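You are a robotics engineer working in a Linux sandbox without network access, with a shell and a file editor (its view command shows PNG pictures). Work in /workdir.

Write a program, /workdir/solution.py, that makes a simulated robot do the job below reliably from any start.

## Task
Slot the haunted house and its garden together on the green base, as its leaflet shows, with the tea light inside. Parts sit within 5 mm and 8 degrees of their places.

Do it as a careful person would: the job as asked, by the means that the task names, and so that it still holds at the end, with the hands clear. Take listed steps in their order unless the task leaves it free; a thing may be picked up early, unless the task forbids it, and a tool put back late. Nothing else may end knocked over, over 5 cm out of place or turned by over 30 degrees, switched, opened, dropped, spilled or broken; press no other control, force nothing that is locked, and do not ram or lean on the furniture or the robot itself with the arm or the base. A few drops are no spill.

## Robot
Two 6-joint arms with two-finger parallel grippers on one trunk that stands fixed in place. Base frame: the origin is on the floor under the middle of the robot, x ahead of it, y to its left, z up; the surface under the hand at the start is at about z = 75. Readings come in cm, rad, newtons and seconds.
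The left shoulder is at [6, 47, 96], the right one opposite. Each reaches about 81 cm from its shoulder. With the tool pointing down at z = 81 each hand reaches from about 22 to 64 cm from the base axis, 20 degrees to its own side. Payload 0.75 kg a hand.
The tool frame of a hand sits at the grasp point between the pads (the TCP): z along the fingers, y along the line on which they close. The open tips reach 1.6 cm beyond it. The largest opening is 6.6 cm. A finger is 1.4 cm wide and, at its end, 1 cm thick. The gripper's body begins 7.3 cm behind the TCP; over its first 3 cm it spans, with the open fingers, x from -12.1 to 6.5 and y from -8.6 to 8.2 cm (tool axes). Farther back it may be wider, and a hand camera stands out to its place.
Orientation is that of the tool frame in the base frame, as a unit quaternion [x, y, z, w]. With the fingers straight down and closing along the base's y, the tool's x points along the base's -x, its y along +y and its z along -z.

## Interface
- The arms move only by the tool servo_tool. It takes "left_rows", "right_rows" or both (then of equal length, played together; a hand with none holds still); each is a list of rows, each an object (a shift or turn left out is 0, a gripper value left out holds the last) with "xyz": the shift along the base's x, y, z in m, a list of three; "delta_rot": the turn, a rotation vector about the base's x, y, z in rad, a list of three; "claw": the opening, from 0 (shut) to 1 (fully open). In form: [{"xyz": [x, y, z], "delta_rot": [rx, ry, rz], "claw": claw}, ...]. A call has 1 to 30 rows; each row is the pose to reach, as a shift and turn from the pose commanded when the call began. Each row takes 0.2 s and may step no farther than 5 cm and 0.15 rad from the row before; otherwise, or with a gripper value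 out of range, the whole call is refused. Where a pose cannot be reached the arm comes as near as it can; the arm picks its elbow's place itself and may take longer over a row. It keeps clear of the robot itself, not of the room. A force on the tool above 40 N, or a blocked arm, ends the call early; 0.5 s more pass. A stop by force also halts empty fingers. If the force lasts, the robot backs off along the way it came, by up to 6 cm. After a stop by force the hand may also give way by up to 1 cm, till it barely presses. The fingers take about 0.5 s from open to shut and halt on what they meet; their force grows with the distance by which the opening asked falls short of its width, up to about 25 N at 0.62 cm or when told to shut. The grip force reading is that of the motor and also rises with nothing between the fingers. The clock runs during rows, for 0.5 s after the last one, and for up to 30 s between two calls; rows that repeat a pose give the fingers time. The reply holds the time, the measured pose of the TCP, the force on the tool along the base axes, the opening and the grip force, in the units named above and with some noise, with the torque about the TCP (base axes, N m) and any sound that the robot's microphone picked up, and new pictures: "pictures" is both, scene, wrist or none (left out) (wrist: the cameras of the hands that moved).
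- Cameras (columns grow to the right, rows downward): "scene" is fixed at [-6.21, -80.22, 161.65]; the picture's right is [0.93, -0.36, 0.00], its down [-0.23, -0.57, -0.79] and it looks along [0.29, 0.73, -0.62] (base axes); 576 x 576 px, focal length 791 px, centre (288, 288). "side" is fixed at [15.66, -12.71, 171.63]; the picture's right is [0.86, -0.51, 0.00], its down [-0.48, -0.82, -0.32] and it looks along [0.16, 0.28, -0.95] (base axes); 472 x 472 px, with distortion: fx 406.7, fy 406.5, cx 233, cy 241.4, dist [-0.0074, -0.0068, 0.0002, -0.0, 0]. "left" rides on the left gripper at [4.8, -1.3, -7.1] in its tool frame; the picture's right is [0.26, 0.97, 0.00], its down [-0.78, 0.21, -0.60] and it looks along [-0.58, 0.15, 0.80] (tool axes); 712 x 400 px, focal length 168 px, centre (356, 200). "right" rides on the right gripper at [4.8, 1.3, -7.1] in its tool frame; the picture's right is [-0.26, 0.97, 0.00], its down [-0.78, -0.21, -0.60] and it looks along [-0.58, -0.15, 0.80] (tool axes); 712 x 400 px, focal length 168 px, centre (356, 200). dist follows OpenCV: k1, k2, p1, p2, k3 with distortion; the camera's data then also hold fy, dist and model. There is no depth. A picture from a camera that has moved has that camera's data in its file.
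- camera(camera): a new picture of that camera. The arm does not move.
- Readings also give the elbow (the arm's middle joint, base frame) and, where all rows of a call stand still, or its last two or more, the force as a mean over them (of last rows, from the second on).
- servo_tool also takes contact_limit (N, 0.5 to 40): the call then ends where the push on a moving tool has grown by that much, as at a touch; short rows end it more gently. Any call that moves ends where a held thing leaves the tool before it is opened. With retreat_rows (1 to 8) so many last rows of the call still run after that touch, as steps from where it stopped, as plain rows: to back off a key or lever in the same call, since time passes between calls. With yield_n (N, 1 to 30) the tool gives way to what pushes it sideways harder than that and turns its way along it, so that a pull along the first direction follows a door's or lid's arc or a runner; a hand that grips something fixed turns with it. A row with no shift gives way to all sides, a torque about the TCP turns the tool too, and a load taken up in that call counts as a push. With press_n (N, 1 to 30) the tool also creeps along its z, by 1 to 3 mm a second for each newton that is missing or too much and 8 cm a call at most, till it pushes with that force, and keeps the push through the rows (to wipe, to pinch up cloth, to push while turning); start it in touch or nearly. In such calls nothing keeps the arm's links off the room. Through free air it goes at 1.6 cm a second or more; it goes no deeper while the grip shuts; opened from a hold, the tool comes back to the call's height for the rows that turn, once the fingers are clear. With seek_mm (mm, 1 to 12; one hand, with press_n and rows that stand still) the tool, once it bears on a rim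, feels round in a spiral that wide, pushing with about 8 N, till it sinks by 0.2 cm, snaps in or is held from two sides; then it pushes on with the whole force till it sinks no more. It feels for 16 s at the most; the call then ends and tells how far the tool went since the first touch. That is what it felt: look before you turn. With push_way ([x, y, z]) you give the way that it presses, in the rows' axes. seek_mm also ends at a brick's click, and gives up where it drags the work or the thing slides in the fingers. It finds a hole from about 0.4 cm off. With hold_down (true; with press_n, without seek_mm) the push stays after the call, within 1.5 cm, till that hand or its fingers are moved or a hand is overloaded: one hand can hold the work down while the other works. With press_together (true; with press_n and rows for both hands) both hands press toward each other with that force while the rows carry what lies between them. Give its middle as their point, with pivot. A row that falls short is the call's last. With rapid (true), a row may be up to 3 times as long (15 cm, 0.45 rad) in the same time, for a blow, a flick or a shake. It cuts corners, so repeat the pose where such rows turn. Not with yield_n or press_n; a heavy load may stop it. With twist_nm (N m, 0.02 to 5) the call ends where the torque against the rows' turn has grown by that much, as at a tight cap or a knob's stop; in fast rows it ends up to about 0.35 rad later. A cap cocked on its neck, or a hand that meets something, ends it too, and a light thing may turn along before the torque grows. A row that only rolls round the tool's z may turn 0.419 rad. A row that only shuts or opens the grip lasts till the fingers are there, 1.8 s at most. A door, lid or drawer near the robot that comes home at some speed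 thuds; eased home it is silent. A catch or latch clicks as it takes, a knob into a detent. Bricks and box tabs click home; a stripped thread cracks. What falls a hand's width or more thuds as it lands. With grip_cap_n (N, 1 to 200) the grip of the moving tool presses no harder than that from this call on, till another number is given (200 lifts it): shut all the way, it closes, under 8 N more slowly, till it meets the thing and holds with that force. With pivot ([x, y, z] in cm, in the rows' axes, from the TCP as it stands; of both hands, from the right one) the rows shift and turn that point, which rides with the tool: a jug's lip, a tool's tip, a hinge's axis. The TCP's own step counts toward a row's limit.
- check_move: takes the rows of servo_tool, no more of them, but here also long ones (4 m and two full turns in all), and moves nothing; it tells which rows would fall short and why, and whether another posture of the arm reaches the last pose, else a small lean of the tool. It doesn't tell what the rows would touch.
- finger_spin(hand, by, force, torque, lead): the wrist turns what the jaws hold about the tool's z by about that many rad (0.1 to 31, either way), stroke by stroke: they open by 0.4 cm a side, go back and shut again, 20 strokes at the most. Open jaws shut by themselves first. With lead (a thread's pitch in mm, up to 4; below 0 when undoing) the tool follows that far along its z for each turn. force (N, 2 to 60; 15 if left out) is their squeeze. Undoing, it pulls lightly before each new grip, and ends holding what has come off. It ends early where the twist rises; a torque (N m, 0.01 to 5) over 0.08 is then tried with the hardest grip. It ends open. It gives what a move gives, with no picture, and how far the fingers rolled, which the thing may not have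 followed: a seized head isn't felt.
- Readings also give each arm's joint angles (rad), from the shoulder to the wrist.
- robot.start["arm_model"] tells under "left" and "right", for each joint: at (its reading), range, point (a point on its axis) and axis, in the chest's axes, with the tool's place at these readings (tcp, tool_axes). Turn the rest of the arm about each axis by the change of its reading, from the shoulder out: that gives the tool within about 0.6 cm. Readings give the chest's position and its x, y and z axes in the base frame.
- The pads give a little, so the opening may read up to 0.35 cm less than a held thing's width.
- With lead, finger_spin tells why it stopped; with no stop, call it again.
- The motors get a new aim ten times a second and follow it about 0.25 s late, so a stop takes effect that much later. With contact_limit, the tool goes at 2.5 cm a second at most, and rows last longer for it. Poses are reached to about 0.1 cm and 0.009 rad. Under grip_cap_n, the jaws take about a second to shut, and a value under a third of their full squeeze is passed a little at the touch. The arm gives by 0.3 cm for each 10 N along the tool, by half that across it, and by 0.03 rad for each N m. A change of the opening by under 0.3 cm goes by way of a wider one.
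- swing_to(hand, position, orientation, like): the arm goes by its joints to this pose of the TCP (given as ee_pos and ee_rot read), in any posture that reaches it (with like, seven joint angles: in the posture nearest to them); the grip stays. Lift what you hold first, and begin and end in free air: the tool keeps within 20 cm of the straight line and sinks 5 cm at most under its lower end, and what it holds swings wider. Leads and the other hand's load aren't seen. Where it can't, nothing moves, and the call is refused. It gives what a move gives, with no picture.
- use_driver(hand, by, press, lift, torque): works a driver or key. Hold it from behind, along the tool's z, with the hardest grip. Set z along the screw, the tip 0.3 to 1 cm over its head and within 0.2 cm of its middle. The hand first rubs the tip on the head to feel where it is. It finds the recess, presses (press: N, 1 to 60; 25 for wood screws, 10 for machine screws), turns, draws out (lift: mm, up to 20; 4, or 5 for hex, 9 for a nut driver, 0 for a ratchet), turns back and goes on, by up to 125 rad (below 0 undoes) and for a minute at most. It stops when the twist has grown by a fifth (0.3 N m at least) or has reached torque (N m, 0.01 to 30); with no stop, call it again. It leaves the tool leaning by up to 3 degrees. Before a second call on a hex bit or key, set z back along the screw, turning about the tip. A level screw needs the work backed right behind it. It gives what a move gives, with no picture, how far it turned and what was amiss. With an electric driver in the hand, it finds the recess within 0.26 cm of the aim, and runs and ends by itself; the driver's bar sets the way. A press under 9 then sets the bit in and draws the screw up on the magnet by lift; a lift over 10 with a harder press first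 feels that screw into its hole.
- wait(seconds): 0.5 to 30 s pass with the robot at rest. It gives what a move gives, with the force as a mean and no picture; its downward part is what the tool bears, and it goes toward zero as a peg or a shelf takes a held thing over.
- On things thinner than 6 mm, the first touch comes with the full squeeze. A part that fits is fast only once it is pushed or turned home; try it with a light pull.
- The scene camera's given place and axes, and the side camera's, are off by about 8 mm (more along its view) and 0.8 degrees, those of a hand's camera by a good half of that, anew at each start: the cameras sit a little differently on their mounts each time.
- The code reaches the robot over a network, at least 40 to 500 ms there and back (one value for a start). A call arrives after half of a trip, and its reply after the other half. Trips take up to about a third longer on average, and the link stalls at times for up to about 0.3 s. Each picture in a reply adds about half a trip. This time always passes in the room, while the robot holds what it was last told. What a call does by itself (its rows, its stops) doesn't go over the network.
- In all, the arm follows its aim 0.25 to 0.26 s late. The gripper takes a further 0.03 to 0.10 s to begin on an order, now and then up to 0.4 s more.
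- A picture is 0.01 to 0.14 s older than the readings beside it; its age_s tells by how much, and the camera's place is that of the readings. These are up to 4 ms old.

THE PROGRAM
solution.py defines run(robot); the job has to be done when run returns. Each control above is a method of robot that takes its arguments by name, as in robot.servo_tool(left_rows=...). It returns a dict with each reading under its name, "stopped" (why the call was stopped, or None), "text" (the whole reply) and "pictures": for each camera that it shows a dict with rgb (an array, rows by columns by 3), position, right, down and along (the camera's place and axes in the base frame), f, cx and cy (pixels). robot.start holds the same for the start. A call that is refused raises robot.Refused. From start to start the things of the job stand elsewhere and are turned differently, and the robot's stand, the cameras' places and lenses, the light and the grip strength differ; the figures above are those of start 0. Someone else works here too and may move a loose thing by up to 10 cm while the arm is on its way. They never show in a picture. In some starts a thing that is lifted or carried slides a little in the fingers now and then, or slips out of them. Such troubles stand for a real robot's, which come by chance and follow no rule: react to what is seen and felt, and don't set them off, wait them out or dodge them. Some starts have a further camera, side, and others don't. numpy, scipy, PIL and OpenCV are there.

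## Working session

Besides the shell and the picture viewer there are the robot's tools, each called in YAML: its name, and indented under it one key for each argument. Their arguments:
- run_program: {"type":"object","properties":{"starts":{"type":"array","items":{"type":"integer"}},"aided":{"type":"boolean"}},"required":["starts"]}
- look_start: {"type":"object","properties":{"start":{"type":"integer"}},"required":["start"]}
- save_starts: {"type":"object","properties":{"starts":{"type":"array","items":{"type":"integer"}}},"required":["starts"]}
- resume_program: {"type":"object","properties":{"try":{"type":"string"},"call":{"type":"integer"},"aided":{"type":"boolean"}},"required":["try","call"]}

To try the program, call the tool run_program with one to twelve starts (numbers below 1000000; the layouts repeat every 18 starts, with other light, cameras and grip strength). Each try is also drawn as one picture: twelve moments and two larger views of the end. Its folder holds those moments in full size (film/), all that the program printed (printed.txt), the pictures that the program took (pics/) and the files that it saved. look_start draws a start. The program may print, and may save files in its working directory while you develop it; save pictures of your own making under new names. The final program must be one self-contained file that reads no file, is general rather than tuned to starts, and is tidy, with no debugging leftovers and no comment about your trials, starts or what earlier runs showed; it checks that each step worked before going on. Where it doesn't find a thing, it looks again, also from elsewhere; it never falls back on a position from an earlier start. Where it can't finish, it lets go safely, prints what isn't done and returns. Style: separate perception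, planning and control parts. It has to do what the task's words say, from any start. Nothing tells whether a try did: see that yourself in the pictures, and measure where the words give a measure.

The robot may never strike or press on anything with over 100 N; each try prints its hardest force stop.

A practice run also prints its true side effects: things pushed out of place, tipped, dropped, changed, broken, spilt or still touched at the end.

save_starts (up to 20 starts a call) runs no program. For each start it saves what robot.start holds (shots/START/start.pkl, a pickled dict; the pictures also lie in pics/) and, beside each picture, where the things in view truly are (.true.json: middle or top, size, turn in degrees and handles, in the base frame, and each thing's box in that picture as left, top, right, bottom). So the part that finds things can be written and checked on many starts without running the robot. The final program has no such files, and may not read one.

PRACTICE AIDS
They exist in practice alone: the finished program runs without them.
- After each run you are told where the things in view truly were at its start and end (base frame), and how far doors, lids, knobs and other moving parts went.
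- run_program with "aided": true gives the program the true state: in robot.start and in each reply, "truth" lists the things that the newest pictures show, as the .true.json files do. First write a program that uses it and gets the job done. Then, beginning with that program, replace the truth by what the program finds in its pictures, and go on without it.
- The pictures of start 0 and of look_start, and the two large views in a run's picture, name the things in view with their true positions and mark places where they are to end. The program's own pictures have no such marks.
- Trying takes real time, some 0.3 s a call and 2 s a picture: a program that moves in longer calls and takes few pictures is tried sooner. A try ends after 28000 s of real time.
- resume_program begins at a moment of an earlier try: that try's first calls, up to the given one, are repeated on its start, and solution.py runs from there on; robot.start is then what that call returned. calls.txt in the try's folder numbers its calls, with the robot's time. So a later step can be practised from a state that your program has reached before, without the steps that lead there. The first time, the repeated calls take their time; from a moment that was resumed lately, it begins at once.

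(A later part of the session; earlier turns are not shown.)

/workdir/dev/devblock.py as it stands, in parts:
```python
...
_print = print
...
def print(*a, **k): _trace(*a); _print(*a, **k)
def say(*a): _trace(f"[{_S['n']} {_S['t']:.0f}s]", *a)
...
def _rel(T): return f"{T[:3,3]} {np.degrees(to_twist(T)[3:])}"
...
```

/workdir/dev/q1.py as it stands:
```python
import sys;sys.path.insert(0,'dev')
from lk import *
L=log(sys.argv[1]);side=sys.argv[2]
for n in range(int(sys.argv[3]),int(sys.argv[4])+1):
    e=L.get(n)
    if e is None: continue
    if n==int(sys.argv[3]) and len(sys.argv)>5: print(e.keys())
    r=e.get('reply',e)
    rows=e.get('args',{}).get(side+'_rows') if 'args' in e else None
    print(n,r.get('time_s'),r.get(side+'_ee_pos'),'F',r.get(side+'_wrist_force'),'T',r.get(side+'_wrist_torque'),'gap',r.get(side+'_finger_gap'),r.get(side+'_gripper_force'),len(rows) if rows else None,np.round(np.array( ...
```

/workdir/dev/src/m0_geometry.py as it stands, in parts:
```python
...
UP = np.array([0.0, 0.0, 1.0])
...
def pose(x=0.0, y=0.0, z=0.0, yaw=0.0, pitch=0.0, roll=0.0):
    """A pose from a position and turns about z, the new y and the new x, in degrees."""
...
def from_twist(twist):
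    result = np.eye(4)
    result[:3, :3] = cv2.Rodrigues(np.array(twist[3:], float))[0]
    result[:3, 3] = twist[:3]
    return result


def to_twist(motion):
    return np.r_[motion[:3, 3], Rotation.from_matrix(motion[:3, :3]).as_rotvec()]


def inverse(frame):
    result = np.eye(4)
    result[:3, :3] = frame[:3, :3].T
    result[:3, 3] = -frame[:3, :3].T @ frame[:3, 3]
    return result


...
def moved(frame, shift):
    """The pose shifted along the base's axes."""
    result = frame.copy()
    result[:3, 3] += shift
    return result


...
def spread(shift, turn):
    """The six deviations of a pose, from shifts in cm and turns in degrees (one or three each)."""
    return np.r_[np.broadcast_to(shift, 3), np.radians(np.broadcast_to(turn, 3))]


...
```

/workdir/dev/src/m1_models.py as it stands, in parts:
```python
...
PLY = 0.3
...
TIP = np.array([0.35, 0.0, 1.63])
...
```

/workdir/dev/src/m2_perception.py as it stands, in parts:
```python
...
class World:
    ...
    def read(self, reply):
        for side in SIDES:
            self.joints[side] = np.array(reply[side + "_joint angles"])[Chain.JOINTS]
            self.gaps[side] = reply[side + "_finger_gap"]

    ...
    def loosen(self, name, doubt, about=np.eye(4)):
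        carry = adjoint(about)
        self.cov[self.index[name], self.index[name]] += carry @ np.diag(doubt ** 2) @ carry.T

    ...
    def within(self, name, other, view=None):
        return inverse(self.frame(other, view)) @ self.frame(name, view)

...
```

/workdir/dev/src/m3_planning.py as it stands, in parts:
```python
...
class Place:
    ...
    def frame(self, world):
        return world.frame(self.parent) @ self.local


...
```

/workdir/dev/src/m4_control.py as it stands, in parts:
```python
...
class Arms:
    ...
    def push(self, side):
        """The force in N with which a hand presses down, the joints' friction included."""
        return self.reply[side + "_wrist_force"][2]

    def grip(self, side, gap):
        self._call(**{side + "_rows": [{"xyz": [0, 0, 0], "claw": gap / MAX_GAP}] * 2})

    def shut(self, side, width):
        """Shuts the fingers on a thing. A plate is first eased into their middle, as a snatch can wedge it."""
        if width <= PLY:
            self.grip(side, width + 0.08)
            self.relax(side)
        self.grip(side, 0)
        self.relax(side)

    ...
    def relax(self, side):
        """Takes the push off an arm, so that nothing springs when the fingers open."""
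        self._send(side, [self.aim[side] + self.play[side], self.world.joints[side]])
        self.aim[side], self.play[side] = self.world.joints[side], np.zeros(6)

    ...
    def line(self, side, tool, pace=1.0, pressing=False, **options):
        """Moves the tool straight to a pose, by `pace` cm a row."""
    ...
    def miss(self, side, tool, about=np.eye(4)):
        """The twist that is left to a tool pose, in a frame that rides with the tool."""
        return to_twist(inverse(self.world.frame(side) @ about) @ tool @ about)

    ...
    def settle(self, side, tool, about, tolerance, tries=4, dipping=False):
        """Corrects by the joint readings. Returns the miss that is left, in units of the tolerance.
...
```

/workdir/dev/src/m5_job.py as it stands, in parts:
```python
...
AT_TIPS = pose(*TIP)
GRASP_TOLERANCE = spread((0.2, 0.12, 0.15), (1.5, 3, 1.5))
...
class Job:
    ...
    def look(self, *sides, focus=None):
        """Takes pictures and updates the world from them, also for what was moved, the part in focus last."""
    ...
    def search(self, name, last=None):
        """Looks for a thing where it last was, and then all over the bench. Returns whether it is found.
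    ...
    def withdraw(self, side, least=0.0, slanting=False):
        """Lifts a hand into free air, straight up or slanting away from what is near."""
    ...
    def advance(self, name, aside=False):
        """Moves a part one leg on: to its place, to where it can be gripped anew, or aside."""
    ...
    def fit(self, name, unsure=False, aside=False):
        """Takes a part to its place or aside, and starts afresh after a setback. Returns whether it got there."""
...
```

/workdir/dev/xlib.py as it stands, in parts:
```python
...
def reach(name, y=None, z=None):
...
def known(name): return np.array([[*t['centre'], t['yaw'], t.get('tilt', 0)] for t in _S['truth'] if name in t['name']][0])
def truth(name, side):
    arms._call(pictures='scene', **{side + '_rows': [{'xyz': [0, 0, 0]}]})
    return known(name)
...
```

```bash
cd /workdir && sed -n 295,330p runs/043_start95/trace.txt; python3 dev/q1.py 043.95 left 457 470 2>&1 | tail -20; sed -n 1,30p dev/lk.py
```

```text
[420 798s] ===== tall tree 
[420 798s] take tall tree right lean 9 pinch [0.  0.  7.4] at [ 55.02 -18.37  75.36] tilt 0 -> base False
[422 807s]    look r: base (40, 0.89) F (42, 0.9)  in base [ 11.46 -30.42  -1.1 ] [0.16 0.02 0.4 ] 
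[423 810s]     settle 1 calls -> 0.8 [ 0.24 -0.2  -0.06] [ 0.17 -0.13  0.42]
[424 812s]     line True asked [ 0.2  -0.25 -3.98] got [ 0.08 -0.35 -3.94] force [1.0, -0.4, 2.3] gap 1.95
[425 813s]     settle 1 calls -> 0.8 [-0.05 -0.1  -0.09] [-0.1   0.11  0.11]
[426 814s]   grip -> 0.38 gap 0.32 force 0.7
[428 816s]   grip -> 0.00 gap 0.28 force 32.7
[430 818s]     line True asked [0.  0.  1.6] got [0.09 0.07 1.52] force [-0.7, -0.5, -2.3] gap 0.28
[432 820s]    look r: base (53, 0.87) F (56, 0.86)  in base [ 11.62 -30.4    3.61] [ 0.48 -0.14 -0.72] tip [ 0.   -0.14  7.14] lean 8 True 
[432 820s] put tall tree right base False [-7.4 -7.8 -1. ]
[437 843s]    look l: base (332, 0.86) F (58, 0.84) | r: base (205, 0.78) F (49, 0.85)  in base [-7.44 -7.72  2.73] [-0.28 -0.64  1.08] tip [ 0.   -0.15  7.17] lean 8 True 
[442 850s]     settle 5 calls -> 2.0 [ 0.16 -0.11  0.11] [-0.59 -1.05 -0.08]
[443 851s]    look r: base (259, 0.84) F (42, 0.83)  in base [-7.48 -7.57  0.44] [0.92 0.79 0.01] tip [ 0.   -0.12  7.12] lean 8 True 
[444 853s]     settle 1 calls -> 0.6 [-0.02 -0.08 -0.05] [-0.53 -0.63 -0.05]
[445 855s]     dip True asked 0.65 got [-0.1  -0.27 -0.62] force [-1.4, -3.0, 0.3]
[445 855s]     settle 0 calls -> 0.6 [ 0.    0.12 -0.  ] [-0.21 -0.63 -0.06]
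[445 855s]   enter -> tall tree e 1.0 aside [0. 0.] h 0.93 off [0.03 0.16] F 0.3
[449 858s]   lower tall tree floor None force 8.0: 0.62(2) 0.43(2) 0.06(6) 0.01(11)
[450 860s]    look l: base (328, 0.86) F (48, 0.8) | r: base (292, 0.84) F (35, 0.82)  in base [-7.39 -7.63 -1.05] [0.16 0.37 0.1 ] tip [ 0.   -0.14  7.21] lean 9 True [('r', 'roof', (55, 0.34))]
[450 860s]   sits -> True h -0.05 [0.17 0.42] [ 0.01  0.17 -0.05]
[452 864s]   grip -> 1.10 gap 1.07 force 0.0
[454 867s]    look l: base (318, 0.85) F (62, 0.81) | r: base (372, 0.85) F (34, 0.91)  in base [-7.4  -7.59 -1.05] [-0.12 -0.3   0.02] 
[454 867s] take tall tree left lean 9 pinch [ 0.  -2.2  6.8] at [36.14  4.34 75.36] tilt 0 -> forked tree True
[454 867s] park right
[457 880s]    look l: base (264, 0.75) F (50, 0.78)  in base [-7.41 -7.6  -1.06] [-0.13 -0.1  -0.13] 
[458 882s]     settle 1 calls -> 0.6 [-0.16 -0.13 -0.19] [-0.09 -0.4   0.09]
[459 885s]     line True asked [-0.14 -0.18 -4.43] got [-0.22 -0.09 -4.13] force [0.9, -1.9, 0.7] gap 1.93
[462 888s]     settle 3 calls -> 0.4 [-0.    0.03  0.02] [ 0.62  0.24 -0.  ]
[463 889s]   grip -> 0.38 gap 0.32 force 0.5
[465 891s]   grip -> 0.00 gap 0.22 force 32.6
[467 893s]     line True asked [0.  0.  1.6] got [-0.12  0.16  0.69] force [-0.8, 0.6, -7.9] gap 0.22
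[468 894s]     line True asked [0.12 0.24 0.91] got [0.03 0.08 0.38] force [5.0, -12.7, -5.8] gap 0.22
[470 896s]    find base 1 False  3.6s
[470 896s]    look l: base (183, 0.01) F (107, 0.76)  in base [-7.53 -8.    2.42] [-7.82  1.83 -1.07] tip [-0.03 -2.16  6.84] lean 17 True [('l', 'base', (183, 0.01)), ('l', 'door wall', (104, 0.08)), ('l', 'roof', (145, 0.02)), ('l', 'first side wall', (37, 0.13))]
[470 896s] put tall tree left forked tree True [0. 0. 0.]
457 879.9 [35.62, 1.67, 90.9] F [-1.2, 0.8, -0.3] T [0.1, 0.02, 0.06] gap 1.93 0.2 1 [0 0 0] 
458 882.3 [35.78, 2.25, 88.36] F [7.0, -10.1, 0.2] T [0.02, 0.03, 0.06] gap 1.93 0.1 4 [-0.31  0.09 -1.35] 
459 885.3 [35.6, 2.0, 84.2] F [0.9, -1.9, 0.7] T [0.09, 0.0, -0.05] gap 1.93 0.0 9 [-0.35  0.01 -5.84] 
460 886.1 [35.48, 1.83, 83.78] F [0.9, -0.9, 1.8] T [0.08, -0.03, 0.01] gap 1.93 0.0 1 [ 0.04 -0.08 -0.3 ] 
461 886.9 [35.5, 2.11, 83.62] F [1.9, -1.7, 1.3] T [0.03, 0.07, -0.01] gap 1.93 0.2 1 [0.2  0.12 0.02] 
462 887.6 [35.7, 1.97, 83.98] F [-4.8, 8.4, -0.5] T [-0.02, -0.1, 0.0] gap 1.93 0.0 1 [ 0.17 -0.28  0.68] 
463 888.8 [35.68, 1.87, 83.86] F [0.9, -2.5, 1.2] T [0.02, 0.12, 0.04] gap 0.32 0.5 2 [0 0 0] 
464 889.6 [35.67, 1.84, 83.86] F [1.4, -0.5, -1.0] T [0.07, 0.03, 0.06] gap 0.32 1.0 1 [ 0.17 -0.11  0.5 ] 
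465 890.6 [35.67, 1.93, 83.95] F [-5.0, 7.3, -0.6] T [-0.2, 0.18, -0.01] gap 0.22 32.6 2 [0 0 0] 
466 891.4 [35.67, 1.93, 83.95] F [-0.9, 1.2, 0.7] T [-0.09, 0.21, 0.06] gap 0.22 33.8 1 [-0.07  0.03  0.1 ] 
467 892.8 [35.51, 1.93, 84.63] F [-0.8, 0.6, -7.9] T [-0.25, 0.16, 0.11] gap 0.22 33.3 4 [ 0.12 -0.2   2.48] 
468 893.5 [35.44, 2.25, 84.9] F [5.0, -12.7, -5.8] T [-0.05, 0.08, 0.05] gap 0.22 32.8 1 [ 0.09  0.71 -0.35] 
469 895.0 [35.59, 2.44, 87.59] F [0.3, -1.0, -8.1] T [-0.29, 0.25, 0.1] gap 0.22 32.8 4 [ 0.08 -0.13  3.35] 
470 895.8 [35.59, 2.44, 87.63] F [-0.2, -0.4, -7.8] T [-0.28, 0.24, 0.08] gap 0.22 32.8 1 [0 0 0] 
import sys;sys.path.insert(0,'dev')
import eng
from eng import *
model=pickle.load(open('/workdir/dev/model.pkl','rb'))
CH={a:Chain(model[a],np.array([0,0,96.])) for a in SIDES}
def rundir(r):
    a,_,b=str(r).partition('.');return glob.glob(f'/workdir/runs/{int(a):03d}_start{b or "*"}')[0]
def log(r): return {e['n']:e for e in pickle.load(open(rundir(r)+'/log.pkl','rb'))}
def looks(r,want=None):
    with open(rundir(r)+'/looks.pkl','rb') as f:
        while True:
            try: L=pickle.load(f)
            except EOFError: return
            if want is None or L['n'] in want: yield L
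def world_of(snap):
    w=World.__new__(World);w.__dict__.update({k:copy.copy(v) for k,v in snap.items()});w.chains=CH;return w
def views_of(L,w):
    g=dict(w.gain);out=[]
    for s,png in L['views']:
        v=View(w,s);v.rgb=cv2.imdecode(png,1).astype(np.float32)*g.get(s,np.float32(1));v.blur=blur_of(v.rgb);out.append(v)
    return out
def rel(T): return f"{T[:3,3]} {np.degrees(to_twist(T)[3:])}"
def crop_at(w,v,name,hw=110,hh=75):
    c=v.project(apply(inverse(w.frame(eye(v.side),v))@w.frame(name,v),SHAPES[name].centre))
    x=int(np.clip(c[0],hw,712-hw));y=int(np.clip(c[1],hh,400-hh));return (x-hw,y-hh,x+hw,y+hh)
if __name__=='__main__':
    # lk.py run n,n,n cols mode(full|crop|raw|both) [scale]
    ims=[];lab=[];mode=sys.argv[4];sc=int(sys.argv[5]) if len(sys.argv)>5 else (1 if mode=='full' else 3)
    want=sys.argv[2].split(',')
    for L in looks(sys.argv[1],[int(x.rstrip('lr')) for x in want]):
```

```bash
cd /workdir && cat > dev/u2.py <<'E'
import glob,re,sys,numpy as np
rows=[]
for f in sorted(glob.glob('runs/039_start*/trace.txt')+glob.glob('runs/043_start*/trace.txt')+glob.glob('runs/04[4-9]_start*/trace.txt')):
    L=open(f).read().split('\n');name=None;seen={}
    for i,l in enumerate(L):
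        m=re.search(r'\] take (.*?) (left|right) lean (\d+) pinch \[(.*?)\] at \[(.*?)\] tilt (\d+)',l)
        if m: name=m.group(1);side=m.group(2);pin=m.group(4);seen[name]=seen.get(name,0)+1
        if re.search(r'asked \[ ?-?0\. +-?0\. +1\.6\]',l):
            seq=[]
            for k in L[i:i+7]:
                m=re.search(r'line (\w+) asked \[(.*?)\] got \[(.*?)\] force \[(.*?)\]',k)
                if not m: break
                seq.append((float(m.group(2).split()[2]),float(m.group(3).split()[2]),[float(x) for x in m.group(4).split(',')]))
            rows.append((f[5:-10],name,side,seen[name],seq))
r=np.array([(s[0][1],s[0][2][2]) for *_,s in rows if s]);print(len(r))
for lo,hi in((-1,.2),(.2,.5),(.5,.8),(.8,.88),(.88,1.0),(1.0,1.2),(1.2,3)):
    m=(r[:,0]>=lo)&(r[:,0]<hi);print(lo,hi,m.sum(),np.sort(r[m,1])[:14])
for f,n,side,k,s in rows:
    if s[0][1]<0.88 or s[0][2][2]<-5 or (n=='tall tree' and k>1): print(f,n,side,k,s)
E
python3 dev/u2.py
```

```text
468
-1 0.2 8 [-17.7 -15.1 -14.5 -12.3 -11.  -10.7  -9.7  -3.4]
0.2 0.5 3 [-18.1 -17.4  -8.7]
0.5 0.8 8 [-7.9 -4.5 -4.  -3.4 -3.4 -3.4 -3.2 -2.8]
0.8 0.88 2 [-3.2 -2.9]
0.88 1.0 9 [-3.7 -3.5 -3.1 -2.9 -2.9 -2.9 -2.8 -2.3 -2. ]
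1.0 1.2 50 [-4.3 -4.3 -4.2 -4.  -3.9 -3.9 -3.8 -3.8 -3.8 -3.7 -3.6 -3.6 -3.6 -3.6]
1.2 3 388 [-4.4 -4.3 -4.2 -4.2 -4.1 -4.1 -4.1 -4.  -4.  -4.  -4.  -3.9 -3.9 -3.9]
039_start85 tall tree left 2 [(1.6, 1.54, [-0.4, 0.5, -2.4])]
039_start87 tall tree left 2 [(1.6, 1.3, [0.5, 0.3, -3.3])]
039_start87 first pumpkin left 4 [(1.6, 0.54, [1.9, -2.1, -3.4]), (1.46, 0.46, [0.4, -0.7, -3.1])]
039_start88 tea light left 1 [(1.6, 0.66, [2.3, -2.5, -3.4]), (1.34, 0.53, [6.5, -6.6, -4.0])]
039_start88 tall tree left 2 [(1.6, 1.27, [1.3, 0.5, -3.6])]
039_start89 tea light left 1 [(1.6, 0.75, [-0.3, 1.1, -2.8]), (1.25, 0.68, [0.0, 0.2, -3.5])]
039_start89 forked tree left 1 [(1.6, 0.76, [-0.3, 0.4, -3.2]), (1.24, 0.24, [0.9, -1.6, -3.8])]
039_start89 tall tree left 2 [(1.6, 1.43, [0.4, -1.2, -3.2])]
039_start90 tall tree left 2 [(1.6, 1.41, [0.3, 0.1, -2.3])]
039_start91 roof left 1 [(1.6, 0.78, [0.2, -0.4, -4.5]), (1.22, 0.46, [-0.8, -0.1, -2.3])]
039_start91 tall tree left 2 [(1.6, 1.32, [-0.4, -0.7, -3.4])]
039_start91 moon right 1 [(1.6, 0.12, [-0.6, 1.7, -17.7]), (1.48, 0.08, [13.7, 7.3, -7.2]), (1.4, 0.07, [-10.8, -4.6, -10.0]), (1.33, 0.04, [17.0, 9.8, -8.6]), (1.29, -0.1, [-10.5, -4.9, -9.1]), (1.39, 0.04, [16.5, 9.1, -7.7]), (-0.26, -0.01, [5.1, 0.1, 8.8])]
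039_start91 moon right 2 [(1.6, 0.01, [-3.8, 0.3, -9.7]), (1.59, 0.07, [-5.5, -3.5, -6.8]), (1.52, 0.03, [11.0, 7.1, -4.3]), (1.9, 0.02, [11.4, 7.2, -14.8]), (1.88, 0.12, [-7.9, -4.0, -9.5]), (1.76, -0.1, [18.9, 9.9, -11.8]), (-0.15, 0.03, [3.2, -2.6, 10.8])]
039_start91 moon right 3 [(1.6, 0.15, [3.4, 3.4, -15.1]), (1.45, -0.01, [12.2, 7.8, -12.1]), (1.46, 0.1, [-8.5, -4.8, -8.2]), (1.36, 0.05, [9.0, 5.4, -3.8]), (1.71, 0.06, [4.0, 4.5, -18.3]), (1.64, 0.08, [-10.0, -5.1, -9.3]), (-0.43, -0.03, [8.3, 2.8, 0.8])]
039_start91 moon right 4 [(1.6, 0.1, [-4.9, 0.7, -11.0]), (1.5, 0.03, [17.2, 8.9, -10.7]), (1.47, 0.05, [-7.6, -2.8, -6.9]), (1.41, -0.07, [17.1, 8.3, -10.8]), (1.48, 0.13, [-4.9, -1.0, -7.6]), (1.35, 0.01, [13.6, 7.7, -13.1]), (-0.26, -0.04, [-9.6, -5.1, 6.6])]
039_start91 moon right 5 [(1.6, 0.24, [-6.0, -0.6, -17.4]), (1.36, -0.04, [-10.5, -4.7, -7.2]), (1.4, -0.04, [10.5, 5.8, -4.4]), (1.84, 0.24, [0.5, 2.8, -16.0]), (1.59, -0.01, [-11.2, -4.4, -8.3]), (1.6, -0.02, [17.5, 8.6, -10.3]), (-0.38, 0.05, [-3.5, -4.3, 6.8])]
039_start91 moon right 6 [(1.6, -0.02, [-2.1, 1.7, -14.5]), (1.62, -0.03, [-8.7, -3.6, -7.3]), (1.65, -0.05, [12.5, 7.8, -11.3]), (1.69, 0.03, [-11.1, -3.6, -7.5]), (1.66, -0.02, [17.3, 8.7, -12.3]), (1.68, 0.04, [-8.9, -3.7, -6.8]), (0.04, 0.07, [-1.0, -0.4, 4.5])]
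039_start91 moon right 7 [(1.6, 0.05, [5.1, 4.1, -12.3]), (1.55, 0.05, [7.6, 5.4, -6.6]), (1.5, 0.05, [-7.0, -1.5, -7.6]), (1.45, -0.01, [16.7, 8.9, -12.7]), (1.47, -0.04, [-9.0, -3.1, -8.2]), (1.51, 0.07, [18.5, 9.5, -10.7]), (-0.16, 0.03, [0.9, -0.8, 3.0])]
039_start91 moon right 8 [(1.6, 0.35, [-1.0, 1.6, -18.1]), (1.25, -0.05, [17.1, 9.4, -7.3]), (1.3, 0.04, [-8.4, -4.9, -7.8]), (1.25, 0.07, [15.0, 8.6, -8.7]), (1.19, -0.02, [-8.9, -3.8, -7.6]), (1.21, 0.08, [15.9, 9.6, -8.1]), (-0.47, -0.14, [4.0, 0.2, 8.3])]
039_start92 tall tree left 2 [(1.6, 1.52, [-0.4, 0.7, -2.1])]
039_start93 tall tree left 2 [(1.6, 1.64, [0.7, 0.5, -2.8])]
039_start94 tall tree left 2 [(1.6, 1.36, [-1.3, 1.5, -2.1])]
039_start94 first pumpkin left 1 [(1.6, 0.17, [1.9, -0.5, -3.4]), (1.83, 0.48, [1.5, -2.1, -3.7]), (1.75, 0.42, [3.3, -2.2, -2.7])]
039_start95 tall tree left 2 [(1.6, 1.44, [-0.9, 0.3, -3.9])]
039_start95 gravestone left 1 [(1.6, 0.13, [7.0, -11.1, -10.7]), (1.47, 0.51, [-6.6, 7.6, -1.0]), (1.36, 1.35, [8.6, -6.4, -3.5])]
039_start97 tall tree left 2 [(1.6, 1.22, [0.9, -0.6, -1.8])]
043_start100 tall tree left 2 [(1.6, 1.47, [-0.4, -1.3, -2.7])]
043_start101 tall tree left 2 [(1.6, 1.39, [-0.3, -1.3, -3.8])]
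043_start102 tall tree left 2 [(1.6, 1.48, [-1.4, -0.7, -2.5])]
043_start103 tall tree left 2 [(1.6, 1.38, [0.1, 0.5, -2.7])]
043_start105 tall tree left 2 [(1.6, 1.49, [0.2, 0.7, -3.0])]
043_start106 tea light left 1 [(1.6, 0.67, [8.5, -5.0, -4.0]), (1.33, 0.27, [7.2, -4.2, -3.1])]
043_start106 tall tree left 2 [(1.6, 1.2, [1.7, -0.4, -3.1])]
043_start109 tall tree left 2 [(1.6, 1.29, [0.6, -0.3, -2.0])]
043_start113 tea light left 1 [(1.6, 0.77, [2.4, -1.6, -3.4]), (1.23, 0.4, [3.2, -2.4, -2.6])]
043_start113 tall tree left 2 [(1.6, 1.29, [0.8, -2.3, -2.2])]
043_start95 roof left 1 [(1.6, 0.86, [1.7, -1.5, -3.2]), (1.14, 0.41, [0.7, -0.1, -3.0])]
043_start95 tall tree left 2 [(1.6, 0.69, [-0.8, 0.6, -7.9]), (0.91, 0.38, [5.0, -12.7, -5.8])]
043_start98 forked tree left 1 [(1.6, 0.82, [-0.3, -0.2, -2.9]), (1.18, 0.64, [3.2, -3.8, -2.9])]
043_start98 tall tree left 2 [(1.6, 1.53, [0.5, 1.4, -3.2])]
043_start99 tall tree left 2 [(1.6, 1.37, [0.5, -0.1, -2.7])]
043_start99 gravestone left 1 [(1.6, 0.32, [4.8, -7.2, -8.7]), (1.28, 0.75, [5.1, -7.6, -1.9])]
```

```bash
cd /workdir && ls runs/043_start95 runs/043_start95/film | head -40; python3 dev/lk.py 043.95 457,470,473,485 2 raw 2>&1 | tail -3; python3 dev/q1.py 043.95 left 470 484
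```

```text
runs/043_start95:
calls.txt
end.pkl
film
film.png
log.pkl
looks.pkl
pics
printed.txt
solution.py
state_111.pkl
state_162.pkl
state_217.pkl
state_262.pkl
state_312.pkl
state_347.pkl
state_420.pkl
state_45.pkl
state_483.pkl
state_494.pkl
state_77.pkl
trace.txt

runs/043_start95/film:
00_0s.png
01_44s.png
02_101s.png
03_147s.png
04_213s.png
05_265s.png
06_330s.png
07_412s.png
08_513s.png
09_675s.png
10_836s.png
11_982s.png
470 895.8 [35.59, 2.44, 87.63] F [-0.2, -0.4, -7.8] T [-0.28, 0.24, 0.08] gap 0.22 32.8 1 [0 0 0] 
471 906.5 [47.33, 22.47, 105.44] F [4.1, 2.4, 16.3] T [-0.02, 0.09, -0.07] gap 0.46 33.3 21 [12.65 20.36  8.63] 
472 907.2 [47.45, 22.58, 105.31] F [6.7, 1.3, 25.6] T [-0.04, 0.22, -0.06] gap 0.46 32.6 1 [ 0.12 -0.06 -0.76] 
473 908.0 [47.6, 22.62, 105.3] F [6.5, 0.8, 24.8] T [-0.07, 0.14, -0.08] gap 0.46 33.0 1 [0 0 0] 
474 914.4 [48.95, 24.19, 104.49] F [-5.6, 4.6, -2.9] T [-0.01, -0.18, 0.08] gap 0.47 32.9 4 [ 1.31  0.77 -8.17] stopped in row 3 (left hand): the force on the tool passed its limit a
475 915.4 [47.91, 24.21, 104.84] F [12.1, -7.1, 0.2] T [0.06, 0.03, 0.11] gap 0.47 33.8 2 [-1.02  0.51  1.46] 
476 916.2 [47.89, 24.21, 104.87] F [12.5, -6.5, 0.0] T [0.05, 0.04, 0.08] gap 0.47 32.9 1 [0 0 0] 
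477 923.0 [50.44, 26.81, 103.57] F [-3.0, 2.2, -2.6] T [-0.16, -0.14, 0.1] gap 0.47 32.9 4 [ 1.15 -1.13 -8.97] stopped in row 4 (left hand): the force on the tool passed its limit a
478 923.8 [50.4, 26.79, 103.59] F [-1.7, 2.1, -2.6] T [-0.09, -0.13, 0.13] gap 0.47 33.1 1 [0 0 0] 
479 927.2 [51.45, 27.03, 103.17] F [2.6, 1.3, 4.1] T [-0.09, -0.06, 0.08] gap 0.47 32.6 4 [-1.69 -3.99 -7.39] stopped in row 4 (left hand): the force on the tool passed its limit a
480 929.2 [53.95, 33.98, 88.49] F [0.9, -0.1, 0.6] T [0.39, 0.12, -0.01] gap 0.45 33.0 6 [  3.08   6.97 -15.31] 
481 930.5 [53.91, 34.02, 87.29] F [-0.6, 0.7, -1.7] T [0.0, -0.11, -0.01] gap 0.0 25.7 10 [-0.11 -0.08 -4.6 ] stopped in row 4 (left hand): the held thing left the tool; the comman
482 931.5 [53.89, 34.02, 87.31] F [0.3, 0.3, -1.6] T [0.01, -0.1, 0.01] gap 1.09 0.0 2 [0 0 0] 
483 933.3 [54.03, 33.94, 93.58] F [0.8, 0.7, -3.0] T [-0.04, -0.05, -0.06] gap 1.09 0.0 6 [ 0.13 -0.03  6.82] 
484 936.1 [43.41, 13.76, 96.04] F [6.0, -5.8, 0.6] T [0.07, 0.03, 0.03] gap 6.62 0.0 8 [-11.21 -20.29   1.94] 
```

```bash
cd /workdir && cat dev/xlib.py; cat dev/x36.py; cat dev/queue.txt; sed -n 30,60p dev/lk.py
```

```text
class Halt(Exception): pass
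def reach(name, y=None, z=None):
    if z is not None:
        SHAPES[name].pinches = (Hold(y, z),); grips.cache_clear()
    tr = plan_transfer(world, name)
    last = {}
    g0, s0 = arms.grip, arms.settle
    def g(side, gap):
        if gap == 0: raise Halt
        return g0(side, gap)
    def s(side, tool, *a, **k): last['T'] = tool; return s0(side, tool, *a, **k)
    arms.grip, arms.settle = g, s
    try: job.take(name, tr)
    except Halt: pass
    finally: del arms.grip, arms.settle
    say('XX at', name, tr.side, f"cost {tr.cost:.1f}", y, z, 'tool y', last['T'][:3, 1], 'z', last['T'][:3, 2])
    return tr.side, last['T']
def known(name): return np.array([[*t['centre'], t['yaw'], t.get('tilt', 0)] for t in _S['truth'] if name in t['name']][0])
def truth(name, side):
    arms._call(pictures='scene', **{side + '_rows': [{'xyz': [0, 0, 0]}]})
    return known(name)
def force(side): return np.array(arms.reply[side + '_wrist_force'])
def rows(side, *gaps): return {side + '_rows': [{'xyz': [0, 0, 0], 'claw': g / 6.6} for g in gaps]}
def trial(name, side, T, t0, mode='full', bias=0.0, scale=1.0, biasr=0.0):
    off = rng.standard_normal(6) * spread((0.1, 0.1, 0.05), (1, 0.7, 1.0)) * scale + [0, bias, 0, np.radians(biasr), 0, 0]
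    aim = T @ pose(*TIP) @ from_twist(off) @ pose(*-TIP)
    arms.line(side, aim, 0.5)
    m = arms.miss(side, T, AT_TIPS); a = world.frame(side)
    if mode == 'full': arms.grip(side, 0)
    else:
        arms._call(grip_cap_n=mode, **rows(side, 0, 0)); g1 = arms.reply[side + '_gripper_force']
    d = to_twist(inverse(a) @ world.frame(side)); gp = world.gaps[side]; g = arms.reply[side + '_gripper_force']
    arms.relax(side); b = world.frame(side)
    arms.line(side, moved(b, 0.7 * UP), 0.4, pressing=True); pull = arms.push(side); rise = world.frame(side)[2, 3] - b[2, 3]
    t1 = truth(name, side) - t0 if pull < -5.3 or rise < 0.15 else None
    stuck = t1 is not None and t1[2] < 0.15 and (abs(t1[3]) > 1.5 or abs(t1[0]) > 0.25)
    say(f"XX {name[:4]} {mode} dy {-m[1]:.2f} r {-np.degrees(m[3]):.1f} y {-np.degrees(m[5]):.1f} mv {d[1]:.2f} {gp} {g} pull {pull} rise {rise:.2f} {'STUCK' if stuck else ''} {'' if t1 is None else t1}")
    arms.line(side, moved(b, -0.6 * UP), 0.4, pressing=True); arms.relax(side)
    arms._call(grip_cap_n=200, **rows(side, 1.9, 1.9))
    if stuck:
        t2 = truth(name, side) - t0; say('XX    after', t2)
        return abs(t2[3]) > 1.5 or abs(t2[0]) > 0.25
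    return gp < 0.1
def series(name, n, y=None, z=None, **k):
    side, T = reach(name, y, z); t0 = T0.setdefault(name, truth(name, side))
    bad = any(trial(name, side, T, t0, **k) for _ in range(n))
    say('XX end', bad, truth(name, side) - t0)
    job.withdraw(side)
    return bad
T0 = {}
q = open('/workdir/dev/queue.txt').read().split(); open('/workdir/dev/queue.txt', 'w').write(' '.join(q[1:]))
rng = np.random.default_rng(len(q) + int(time.time()))
exec(open('/workdir/dev/xlib.py').read())
def out(line): say(line); _print(line, file=open('/workdir/dev/results.txt', 'a'))
at = [None]
def cycle(name, y, z, mode, n, bias=0.08, br=-0.8):
    if at[0] != (name, y, z):
        if at[0]: job.withdraw(at[1])
        at[:] = (name, y, z), *reach(name, y, z)
    _, side, T = at; t0 = T0.setdefault(name, truth(name, side)); mvs = []; gs = []
    for k in range(n):
        arms.line(side, T @ pose(*TIP) @ from_twist(rng.standard_normal(6) * spread((0.1, 0.05, 0.05), (0.5, 0.5, 0.7)) + [0, bias, 0, np.radians(br), 0, 0]) @ pose(*-TIP))
        a = world.frame(side)
        if mode == 'full': arms._call(**rows(side, 0, 0))
        elif mode[0] == 's':
            arms._call(**rows(side, float(mode[1:]), float(mode[1:]))); gs.append((world.gaps[side], arms.reply[side + '_gripper_force']))
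            arms.relax(side); arms._call(**rows(side, 0, 0))
        else: arms._call(grip_cap_n=float(mode), **rows(side, 0, 0)); gs.append(arms.reply[side + '_gripper_force'])
        mvs.append(to_twist(inverse(a) @ world.frame(side))[1])
        last = k % 2 == 1 or k == n - 1
        arms._call(grip_cap_n=200, **rows(side, 1.9, 1.9), **(dict(pictures='scene') if last else {}))
        t = known(name) - t0
        bad = last and (abs(t[3]) > 1.5 or abs(t[0]) > 0.25 or abs(t[2]) > 0.3)
        if bad: break
    out(f"XX {name[:4]} z {z} {mode}: {k + 1} grips, {'STUCK' if bad else 'fine'} {t} bias {bias} {br} mv {np.array(mvs[-6:])} mean {np.mean(mvs):.2f}")
    return bad
for item in q[0].split(';'):
    name, y, z, mode, n, *more = item.split(',')
    if cycle({'m': 'moon', 'f': 'forked tree'}[name], float(y), float(z), mode, int(n), *map(float, more)): break
job.withdraw(at[1])
    for L in looks(sys.argv[1],[int(x.rstrip('lr')) for x in want]):
        w=world_of(L['after'])
        for v in views_of(L,w):
            if not (str(L['n']) in want or f"{L['n']}{v.side[0]}" in want): continue
            f=L['focus'] if L['focus'] in w.local else 'base'
            c=None if mode=='full' else crop_at(w,v,f,330//sc,225//sc)
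            if mode in('raw','both'): ims.append(overlay(w,v,[],sc,c));lab.append(f"{L['n']}{v.side[0]}")
            if mode!='raw': ims.append(overlay(w,v,w.things()+[v.side],sc,c));lab.append(f"{L['n']}{v.side[0]}")
    cv2.imwrite('/workdir/dev/a.png',mont(ims,int(sys.argv[3]),1,lab))
```

View /workdir/dev/a.png

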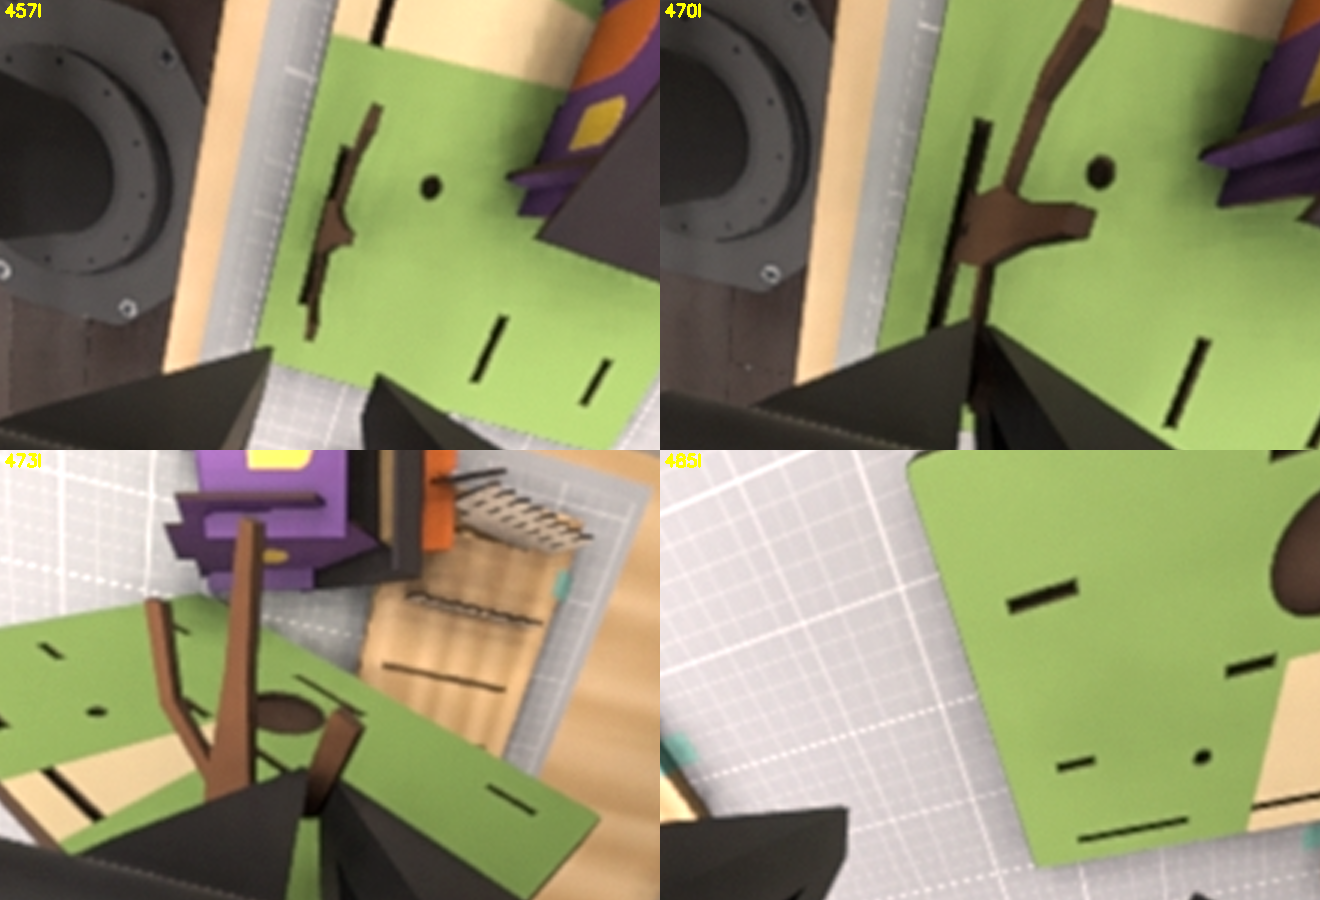

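View /workdir/runs/043_start95/film/11_982s.png

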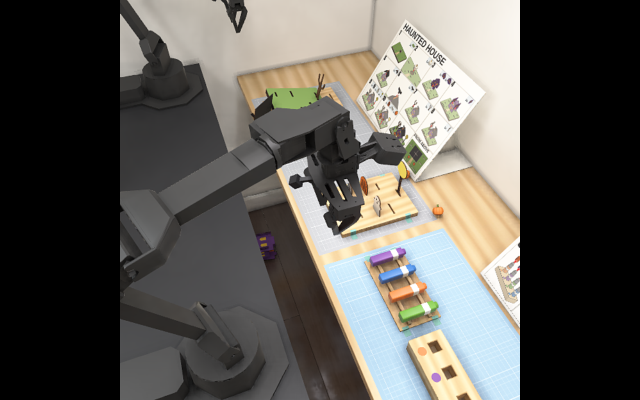

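```bash
cd /workdir && cat dev/build.py && cat dev/devblock.py | head -120 && grep -hE "put .* base False" runs/0{39,43}_*/trace.txt | sed -E 's/^\[[^]]*\] put //; s/ base False.*//' | sort | uniq -c
```

```text
"""build.py [dev] [only=a,b] [state=path]"""
import glob,sys,json
src=''.join(open(f).read() for f in sorted(glob.glob('/workdir/dev/src/m*.py')))
cfg=dict(a.split('=') for a in sys.argv[1:] if '=' in a)
if 'only' in cfg: cfg['only']=cfg['only'].split(',')
if 'dev' in sys.argv:
    src+=open('/workdir/dev/devblock.py').read().replace("json.load(open('/workdir/dev/cfg.json'))",repr(cfg)).replace("exec(open('/workdir/dev/hooks.py').read())",open('/workdir/dev/hooks.py').read())
compile(src,'solution.py','exec');open('/workdir/solution.py','w').write(src);print(len(src.split('\n')),'lines',cfg)


# ---- development hooks ----
import os, pickle, time, json, traceback
np.set_printoptions(precision=2, suppress=True, linewidth=200)
_CFG = json.load(open('/workdir/dev/cfg.json'))
_S = dict(n=0, t=0, log=[], looks=[], truth=None, cpu=0)
_print = print
def _trace(*a):
    with open('trace.txt', 'a') as o: _print(*a, file=o)
def print(*a, **k): _trace(*a); _print(*a, **k)
def say(*a): _trace(f"[{_S['n']} {_S['t']:.0f}s]", *a)
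class _Robot:
    def __init__(s, robot): s.r = robot; s.start = robot.start; s.Refused = robot.Refused
    def __getattr__(s, name):
        def call(**k):
            rep = getattr(s.r, name)(**k); _S['n'] += 1; _S['t'] = rep.get('time_s', _S['t'])
            if rep.get('truth'): _S['truth'] = rep['truth']
            _S['log'].append(dict(n=_S['n'], name=name, args=k, **{a: b for a, b in rep.items() if a != 'pictures'}))
            if rep.get('stopped'): say('   STOP', str(rep['stopped'])[:110])
            t = rep.get('text', '')
            for line in t.split('\n'):
                if 'sound' in line.lower() or 'short' in line.lower() or 'heard' in line.lower(): say('   TEXT', line[:200])
            return rep
        return call
def _snap(w):
    return {k: copy.copy(v) for k, v in w.__dict__.items() if k != 'chains'}
_track0 = track
def track(world, view, name):
    r = _track0(world, view, name)
    view.__dict__.setdefault('seen', {})[name] = (round(float(r.amount)), round(float(r.share), 2))
    return r
_best0 = track_best
def track_best(world, views, name, *a):
    r = _best0(world, views, name, *a)
    for v, s in zip(views, r): v.__dict__.setdefault('seen', {})[name] = (round(float(s.amount)), round(float(s.share), 2))
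    return r
_pictures0 = Arms.pictures
def _pictures(self, sides):
    views = _pictures0(self, sides)
    _S['looks'].append(dict(n=_S['n'], before=_snap(self.world), views=[(v.side, cv2.imencode('.png', self.reply['pictures'][v.side]['rgb'])[1]) for v in views], truth=self.reply.get('truth')))
    return views
Arms.pictures = _pictures
def _rel(T): return f"{T[:3,3]} {np.degrees(to_twist(T)[3:])}"
def _logged(f, held):
    def g(self, *a, **k):
        _S['depth'] = _S.get('depth', 0) + 1
        try: r = f(self, *a, **k)
        finally: _S['depth'] -= 1
        if _S['depth'] or not _S['looks']: return r
        w = self.world; L = _S['looks'][-1]; focus = a[0] if held else k.get('focus')
        L.update(after=_snap(w), focus=focus, seen=[dict(v.seen) for v in self.views])
        with open('looks.pkl', 'ab') as o: pickle.dump(L, o)
        _S['looks'].clear()
        msg = ' | '.join(f"{v.side[0]}: base {v.seen.get('base')}" + (f" F {v.seen.get(focus)}" if focus else '') for v in self.views)
        if focus and focus in w.local:
            msg += f"  in base {_rel(w.within(focus, 'base'))}"
            if w.parent[focus] in SIDES: msg += f" tip {pinch_frame(w, focus)[:3,3]} lean {angle_between(w.local[focus][:3,2], -UP):.0f} {r}"
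        bad = [(v.side[0], n, s) for v in self.views for n, s in v.seen.items() if s[0] > 35 and s[1] < 0.35 and n != focus]
        say('   look', msg, bad or '')
        return r
    return g
Job.look = _logged(Job.look, False); Job.look_at_load = _logged(Job.look_at_load, True)
_find0 = find
def find(world, views, name, *a, **k):
    t = time.process_time(); r = _find0(world, views, name, *a, **k)
    say('   find', name, len(views), r, f"{world.parent[name]} {_rel(world.frame(name))} tilt {angle_between(world.frame(name)[:3,2], UP):.0f}" if r else '', f"{time.process_time() - t:.1f}s")
    return r
def _wrap(cls, name, show=lambda *a, **k: '', after=None):
    f = getattr(cls, name, None)
    if f is None: return
    def g(self, *a, **k):
        if show: say(name, show(self, *a, **k))
        r = f(self, *a, **k)
        if after: say(' ', name, '->', after(self, r, *a, **k))
        return r
    setattr(cls, name, g)
exec(open('/workdir/dev/hooks.py').read())
def run(robot):
    R = _Robot(robot)
    if _CFG.get('state'):
        R.start = dict(robot.start); R.start['pictures'] = {a: dict(f=168, cx=356, cy=200, rgb=np.zeros((400, 712, 3))) for a in SIDES}
        R.start.setdefault('arm_model', pickle.load(open('/workdir/dev/model.pkl', 'rb')))
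    job = Job(R); steps = list(STEPS); t0 = time.process_time()
    fit0 = job.fit
    def fit(name, *a, **k):
        if _CFG.get('only') and name not in _CFG['only']: return job.in_place(name)
        if _CFG.get('state') and job.in_place(name) and not k.get('unsure'): return True
        pickle.dump(dict(world=_snap(job.world), aim=job.arms.aim, play=job.arms.play, extra={k: v for k, v in job.__dict__.items() if k not in ('world', 'arms', 'views', 'sightings', 'fit', 'survey', 'pair_pumpkins')}), open(f"state_{_S['n']}.pkl", 'wb'))
        say('=====', name, k or ''); return fit0(name, *a, **k)
    job.fit = fit
    if _CFG.get('state'):
        st = pickle.load(open(_CFG['state'], 'rb')); job.world.__dict__.update(st['world']); job.world.read(robot.start)
        job.arms.aim, job.arms.play = st['aim'], st['play']; job.__dict__.update(st['extra']); job.survey = job.pair_pumpkins = lambda: None; globals()['hemmed_in'] = lambda *a: False
        _S['n'] = int(_CFG['state'].split('_')[-1][:-4])
    try: exec(open(_CFG['exp']).read(), globals() | dict(job=job, world=job.world, arms=job.arms, G=globals())) if _CFG.get('exp') else job.run()
    except Exception: print('\n'.join(l[:160] for l in traceback.format_exc().split('\n') if '^^' not in l))
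    finally:
        pickle.dump(_S['log'], open('log.pkl', 'wb')); say('cpu', time.process_time() - t0)
        pickle.dump(_snap(job.world), open('end.pkl', 'wb'))
      1 bat right
      1 first pumpkin left
      7 first pumpkin right
      8 forked tree right
      1 gate right
      1 gravestone left
      4 gravestone right
      1 second pumpkin right
     22 tall tree right
```

```bash
cd /workdir && cat > dev/x40.py <<'E'
exec(open('/workdir/dev/xlib.py').read())
def out(line): say(line); _print(line, file=open('/workdir/dev/results40.txt', 'a'))
name = 'tall tree'
job.fit('forked tree'); job.advance(name)
side, T = reach(name); Gr = inverse(world.frame(name)) @ T
out(f"XX start {side} {world.parent[name]} {Gr[:3,3]}")
def attempt(off, tag, gap=0.0):
    T = world.frame(name) @ Gr
    arms.settle(side, T @ pose(*TIP) @ from_twist(off) @ pose(*-TIP), AT_TIPS, GRASP_TOLERANCE, 1)
    m = arms.miss(side, T, AT_TIPS); a = world.frame(side)
    arms.shut(side, PLY); b = world.frame(side); d = to_twist(inverse(a) @ b); gp = world.gaps[side]
    arms.line(side, moved(b, 0.9 * UP), 0.4, pressing=True); pull = arms.push(side); rise = world.frame(side)[2, 3] - b[2, 3]
    tq = arms.reply[side + '_wrist_torque']
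    bound = pull < -4.6 or rise < 0.3
    t1 = (truth('base', side) - base0, known(name) - tree0) if bound else ''
    out(f"XX {tag} dy {-m[1]:.2f} r {-np.degrees(m[3]):.1f} y {-np.degrees(m[5]):.1f} mv {d[1]:.2f} gap {gp} pull {pull} rise {rise:.2f} T {tq} {t1}")
    arms.line(side, moved(b, -0.3 * UP), 0.4, pressing=True); arms.relax(side)
    arms.grip(side, 1.9)
    return bound
base0 = truth('base', side); tree0 = known(name)
for k in range(45):
    if k % 5 == 4:
        world.loosen('base', spread((0.15, 0.15, 0.005), (0.01, 0.01, 0.6))); world.loosen(name, spread(0.1, 1)); job.look(side, focus=name)
        base0 = truth('base', side); tree0 = known(name); out(f"XX look {_rel(world.within(name, 'base'))} {base0} {tree0}")
    off = rng.standard_normal(6) * spread((0.1, 0.15, 0.05), (2.0, 1, 1.5))
    if attempt(off, k):
        world.loosen('base', spread((0.3, 0.3, 0.005), (0.01, 0.01, 1))); world.loosen(name, spread(0.1, 1)); job.look(side, focus=name)
        base0 = truth('base', side); tree0 = known(name); out(f"XX look {_rel(world.within(name, 'base'))} {base0} {tree0}")
        if attempt(np.zeros(6), 'again') and attempt(np.zeros(6), 'again2') and attempt(np.zeros(6), 'again3'): break
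job.withdraw(side)
E
echo "a b" > dev/queue.txt; rm -f dev/results40.txt; python3 dev/build.py dev exp=/workdir/dev/x40.py state=/workdir/runs/030_start75/state_38.pkl
```

```text
2826 lines {'exp': '/workdir/dev/x40.py', 'state': '/workdir/runs/030_start75/state_38.pkl'}
```

resume_program:
  try: "030_start75"
  call: 38
  aided: true

```text
start 75: the program ran to its end; ended at 299 s after 74 calls; force stops 0; side effects: house spire is still touched; picture: runs/044_start75/film.png
truly, at the start (base frame, cm): slotted lawn base middle [32.7, 16.2, 75.7], turned -88.0 degrees; rear house wall middle [47.5, 39.5, 81.2], turned -90.0 degrees; door house wall middle [43.3, 39.5, 81.2], turned -90.0 degrees; short house wall middle [39.1, 39.5, 78.8], turned -90.0 degrees; short house wall middle [34.9, 39.5, 78.8], turned -90.0 degrees; plywood bat middle [35.8, -12.8, 77.2], turned -90.0 degrees; forked tree middle [44.2, -4.8, 80.9], turned -90.0 degrees; tall tree middle [44.2, -13.4, 80.9], turned -90.0 degrees; plywood moon middle [48.4, -9.0, 81.5], turned -90.0 degrees; plywood ghost middle [40.0, -13.0, 78.8], turned -90.0 degrees; plywood gravestone middle [35.8, -4.8, 77.9], turned -90.0 degrees; picket fence middle [30.7, 39.5, 77.4], turned -90.0 degrees; picket fence middle [26.5, 39.5, 77.4], turned -90.0 degrees; garden gate middle [40.0, -4.8, 78.3], turned -90.0 degrees; wooden pumpkin middle [24.1, -15.5, 76.8], turned -108.0 degrees; wooden pumpkin middle [47.6, -19.3, 76.3], turned 131.0 degrees
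truly, at the end (base frame, cm): slotted lawn base middle [32.7, 16.2, 75.7], turned -88.0 degrees; rear house wall middle [47.5, 39.5, 81.2], turned -90.0 degrees; door house wall middle [43.3, 39.5, 81.2], turned -90.0 degrees; short house wall middle [39.1, 39.5, 78.8], turned -90.0 degrees; short house wall middle [34.9, 39.5, 78.8], turned -90.0 degrees; plywood bat middle [35.8, -12.8, 77.2], turned -90.0 degrees; forked tree middle [36.7, 26.4, 80.9], turned 92.0 degrees; tall tree middle [25.7, 8.8, 80.9], turned -88.0 degrees; plywood moon middle [48.4, -9.0, 81.5], turned -90.0 degrees; plywood ghost middle [40.0, -13.0, 78.8], turned -90.0 degrees; plywood gravestone middle [35.8, -4.8, 77.9], turned -90.0 degrees; picket fence middle [30.7, 39.5, 77.4], turned -90.0 degrees; picket fence middle [26.5, 39.5, 77.4], turned -90.0 degrees; garden gate middle [40.0, -4.8, 78.3], turned -90.0 degrees; wooden pumpkin middle [24.1, -15.5, 76.8], turned -108.0 degrees; wooden pumpkin middle [47.6, -19.3, 76.3], turned 131.0 degrees
Traceback (most recent call last):
  File "solution.py", line 2821, in run
    try: exec(open(_CFG['exp']).read(), globals() | dict(job=job, world=job.world, arms=job.arms, G=globals())) if _CFG.get('exp') else job.run()
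  File "<string>", line 25, in <module>
NameError: name 'rng' is not defined
```

```bash
cd /workdir && sed -i 's/^name = .tall tree.$/name = "tall tree"; rng = np.random.default_rng(int(time.time()))/' dev/x40.py && head -4 dev/x40.py && rm -f dev/results40.txt
```

```text
exec(open('/workdir/dev/xlib.py').read())
def out(line): say(line); _print(line, file=open('/workdir/dev/results40.txt', 'a'))
name = "tall tree"; rng = np.random.default_rng(int(time.time()))
job.fit('forked tree'); job.advance(name)
```

resume_program:
  try: "030_start75"
  call: 38
  aided: true

```text
start 75: the program ran to its end; ended at 877 s after 568 calls; force stops 0; side effects: none; picture: runs/045_start75/film.png
truly, at the start (base frame, cm): slotted lawn base middle [32.7, 16.2, 75.7], turned -88.0 degrees; rear house wall middle [47.5, 39.5, 81.2], turned -90.0 degrees; door house wall middle [43.3, 39.5, 81.2], turned -90.0 degrees; short house wall middle [39.1, 39.5, 78.8], turned -90.0 degrees; short house wall middle [34.9, 39.5, 78.8], turned -90.0 degrees; plywood bat middle [35.8, -12.8, 77.2], turned -90.0 degrees; forked tree middle [44.2, -4.8, 80.9], turned -90.0 degrees; tall tree middle [44.2, -13.4, 80.9], turned -90.0 degrees; plywood moon middle [48.4, -9.0, 81.5], turned -90.0 degrees; plywood ghost middle [40.0, -13.0, 78.8], turned -90.0 degrees; plywood gravestone middle [35.8, -4.8, 77.9], turned -90.0 degrees; picket fence middle [30.7, 39.5, 77.4], turned -90.0 degrees; picket fence middle [26.5, 39.5, 77.4], turned -90.0 degrees; garden gate middle [40.0, -4.8, 78.3], turned -90.0 degrees; wooden pumpkin middle [24.1, -15.5, 76.8], turned -108.0 degrees; wooden pumpkin middle [47.6, -19.3, 76.3], turned 131.0 degrees
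truly, at the end (base frame, cm): slotted lawn base middle [30.9, 17.2, 75.7], turned -92.0 degrees; rear house wall middle [47.5, 39.5, 81.2], turned -90.0 degrees; door house wall middle [43.3, 39.5, 81.2], turned -90.0 degrees; short house wall middle [39.1, 39.5, 78.8], turned -90.0 degrees; short house wall middle [34.9, 39.5, 78.8], turned -90.0 degrees; plywood bat middle [35.8, -12.8, 77.2], turned -90.0 degrees; forked tree middle [35.6, 26.9, 80.9], turned 88.0 degrees; tall tree middle [23.3, 14.5, 78.5], turned -81.0 degrees; plywood moon middle [48.4, -9.0, 81.5], turned -90.0 degrees; plywood ghost middle [40.0, -13.0, 78.8], turned -90.0 degrees; plywood gravestone middle [35.8, -4.8, 77.9], turned -90.0 degrees; picket fence middle [30.7, 39.5, 77.4], turned -90.0 degrees; picket fence middle [26.5, 39.5, 77.4], turned -90.0 degrees; garden gate middle [40.0, -4.8, 78.3], turned -90.0 degrees; wooden pumpkin middle [24.1, -15.5, 76.8], turned -108.0 degrees; wooden pumpkin middle [47.6, -19.3, 76.3], turned 131.0 degrees
```

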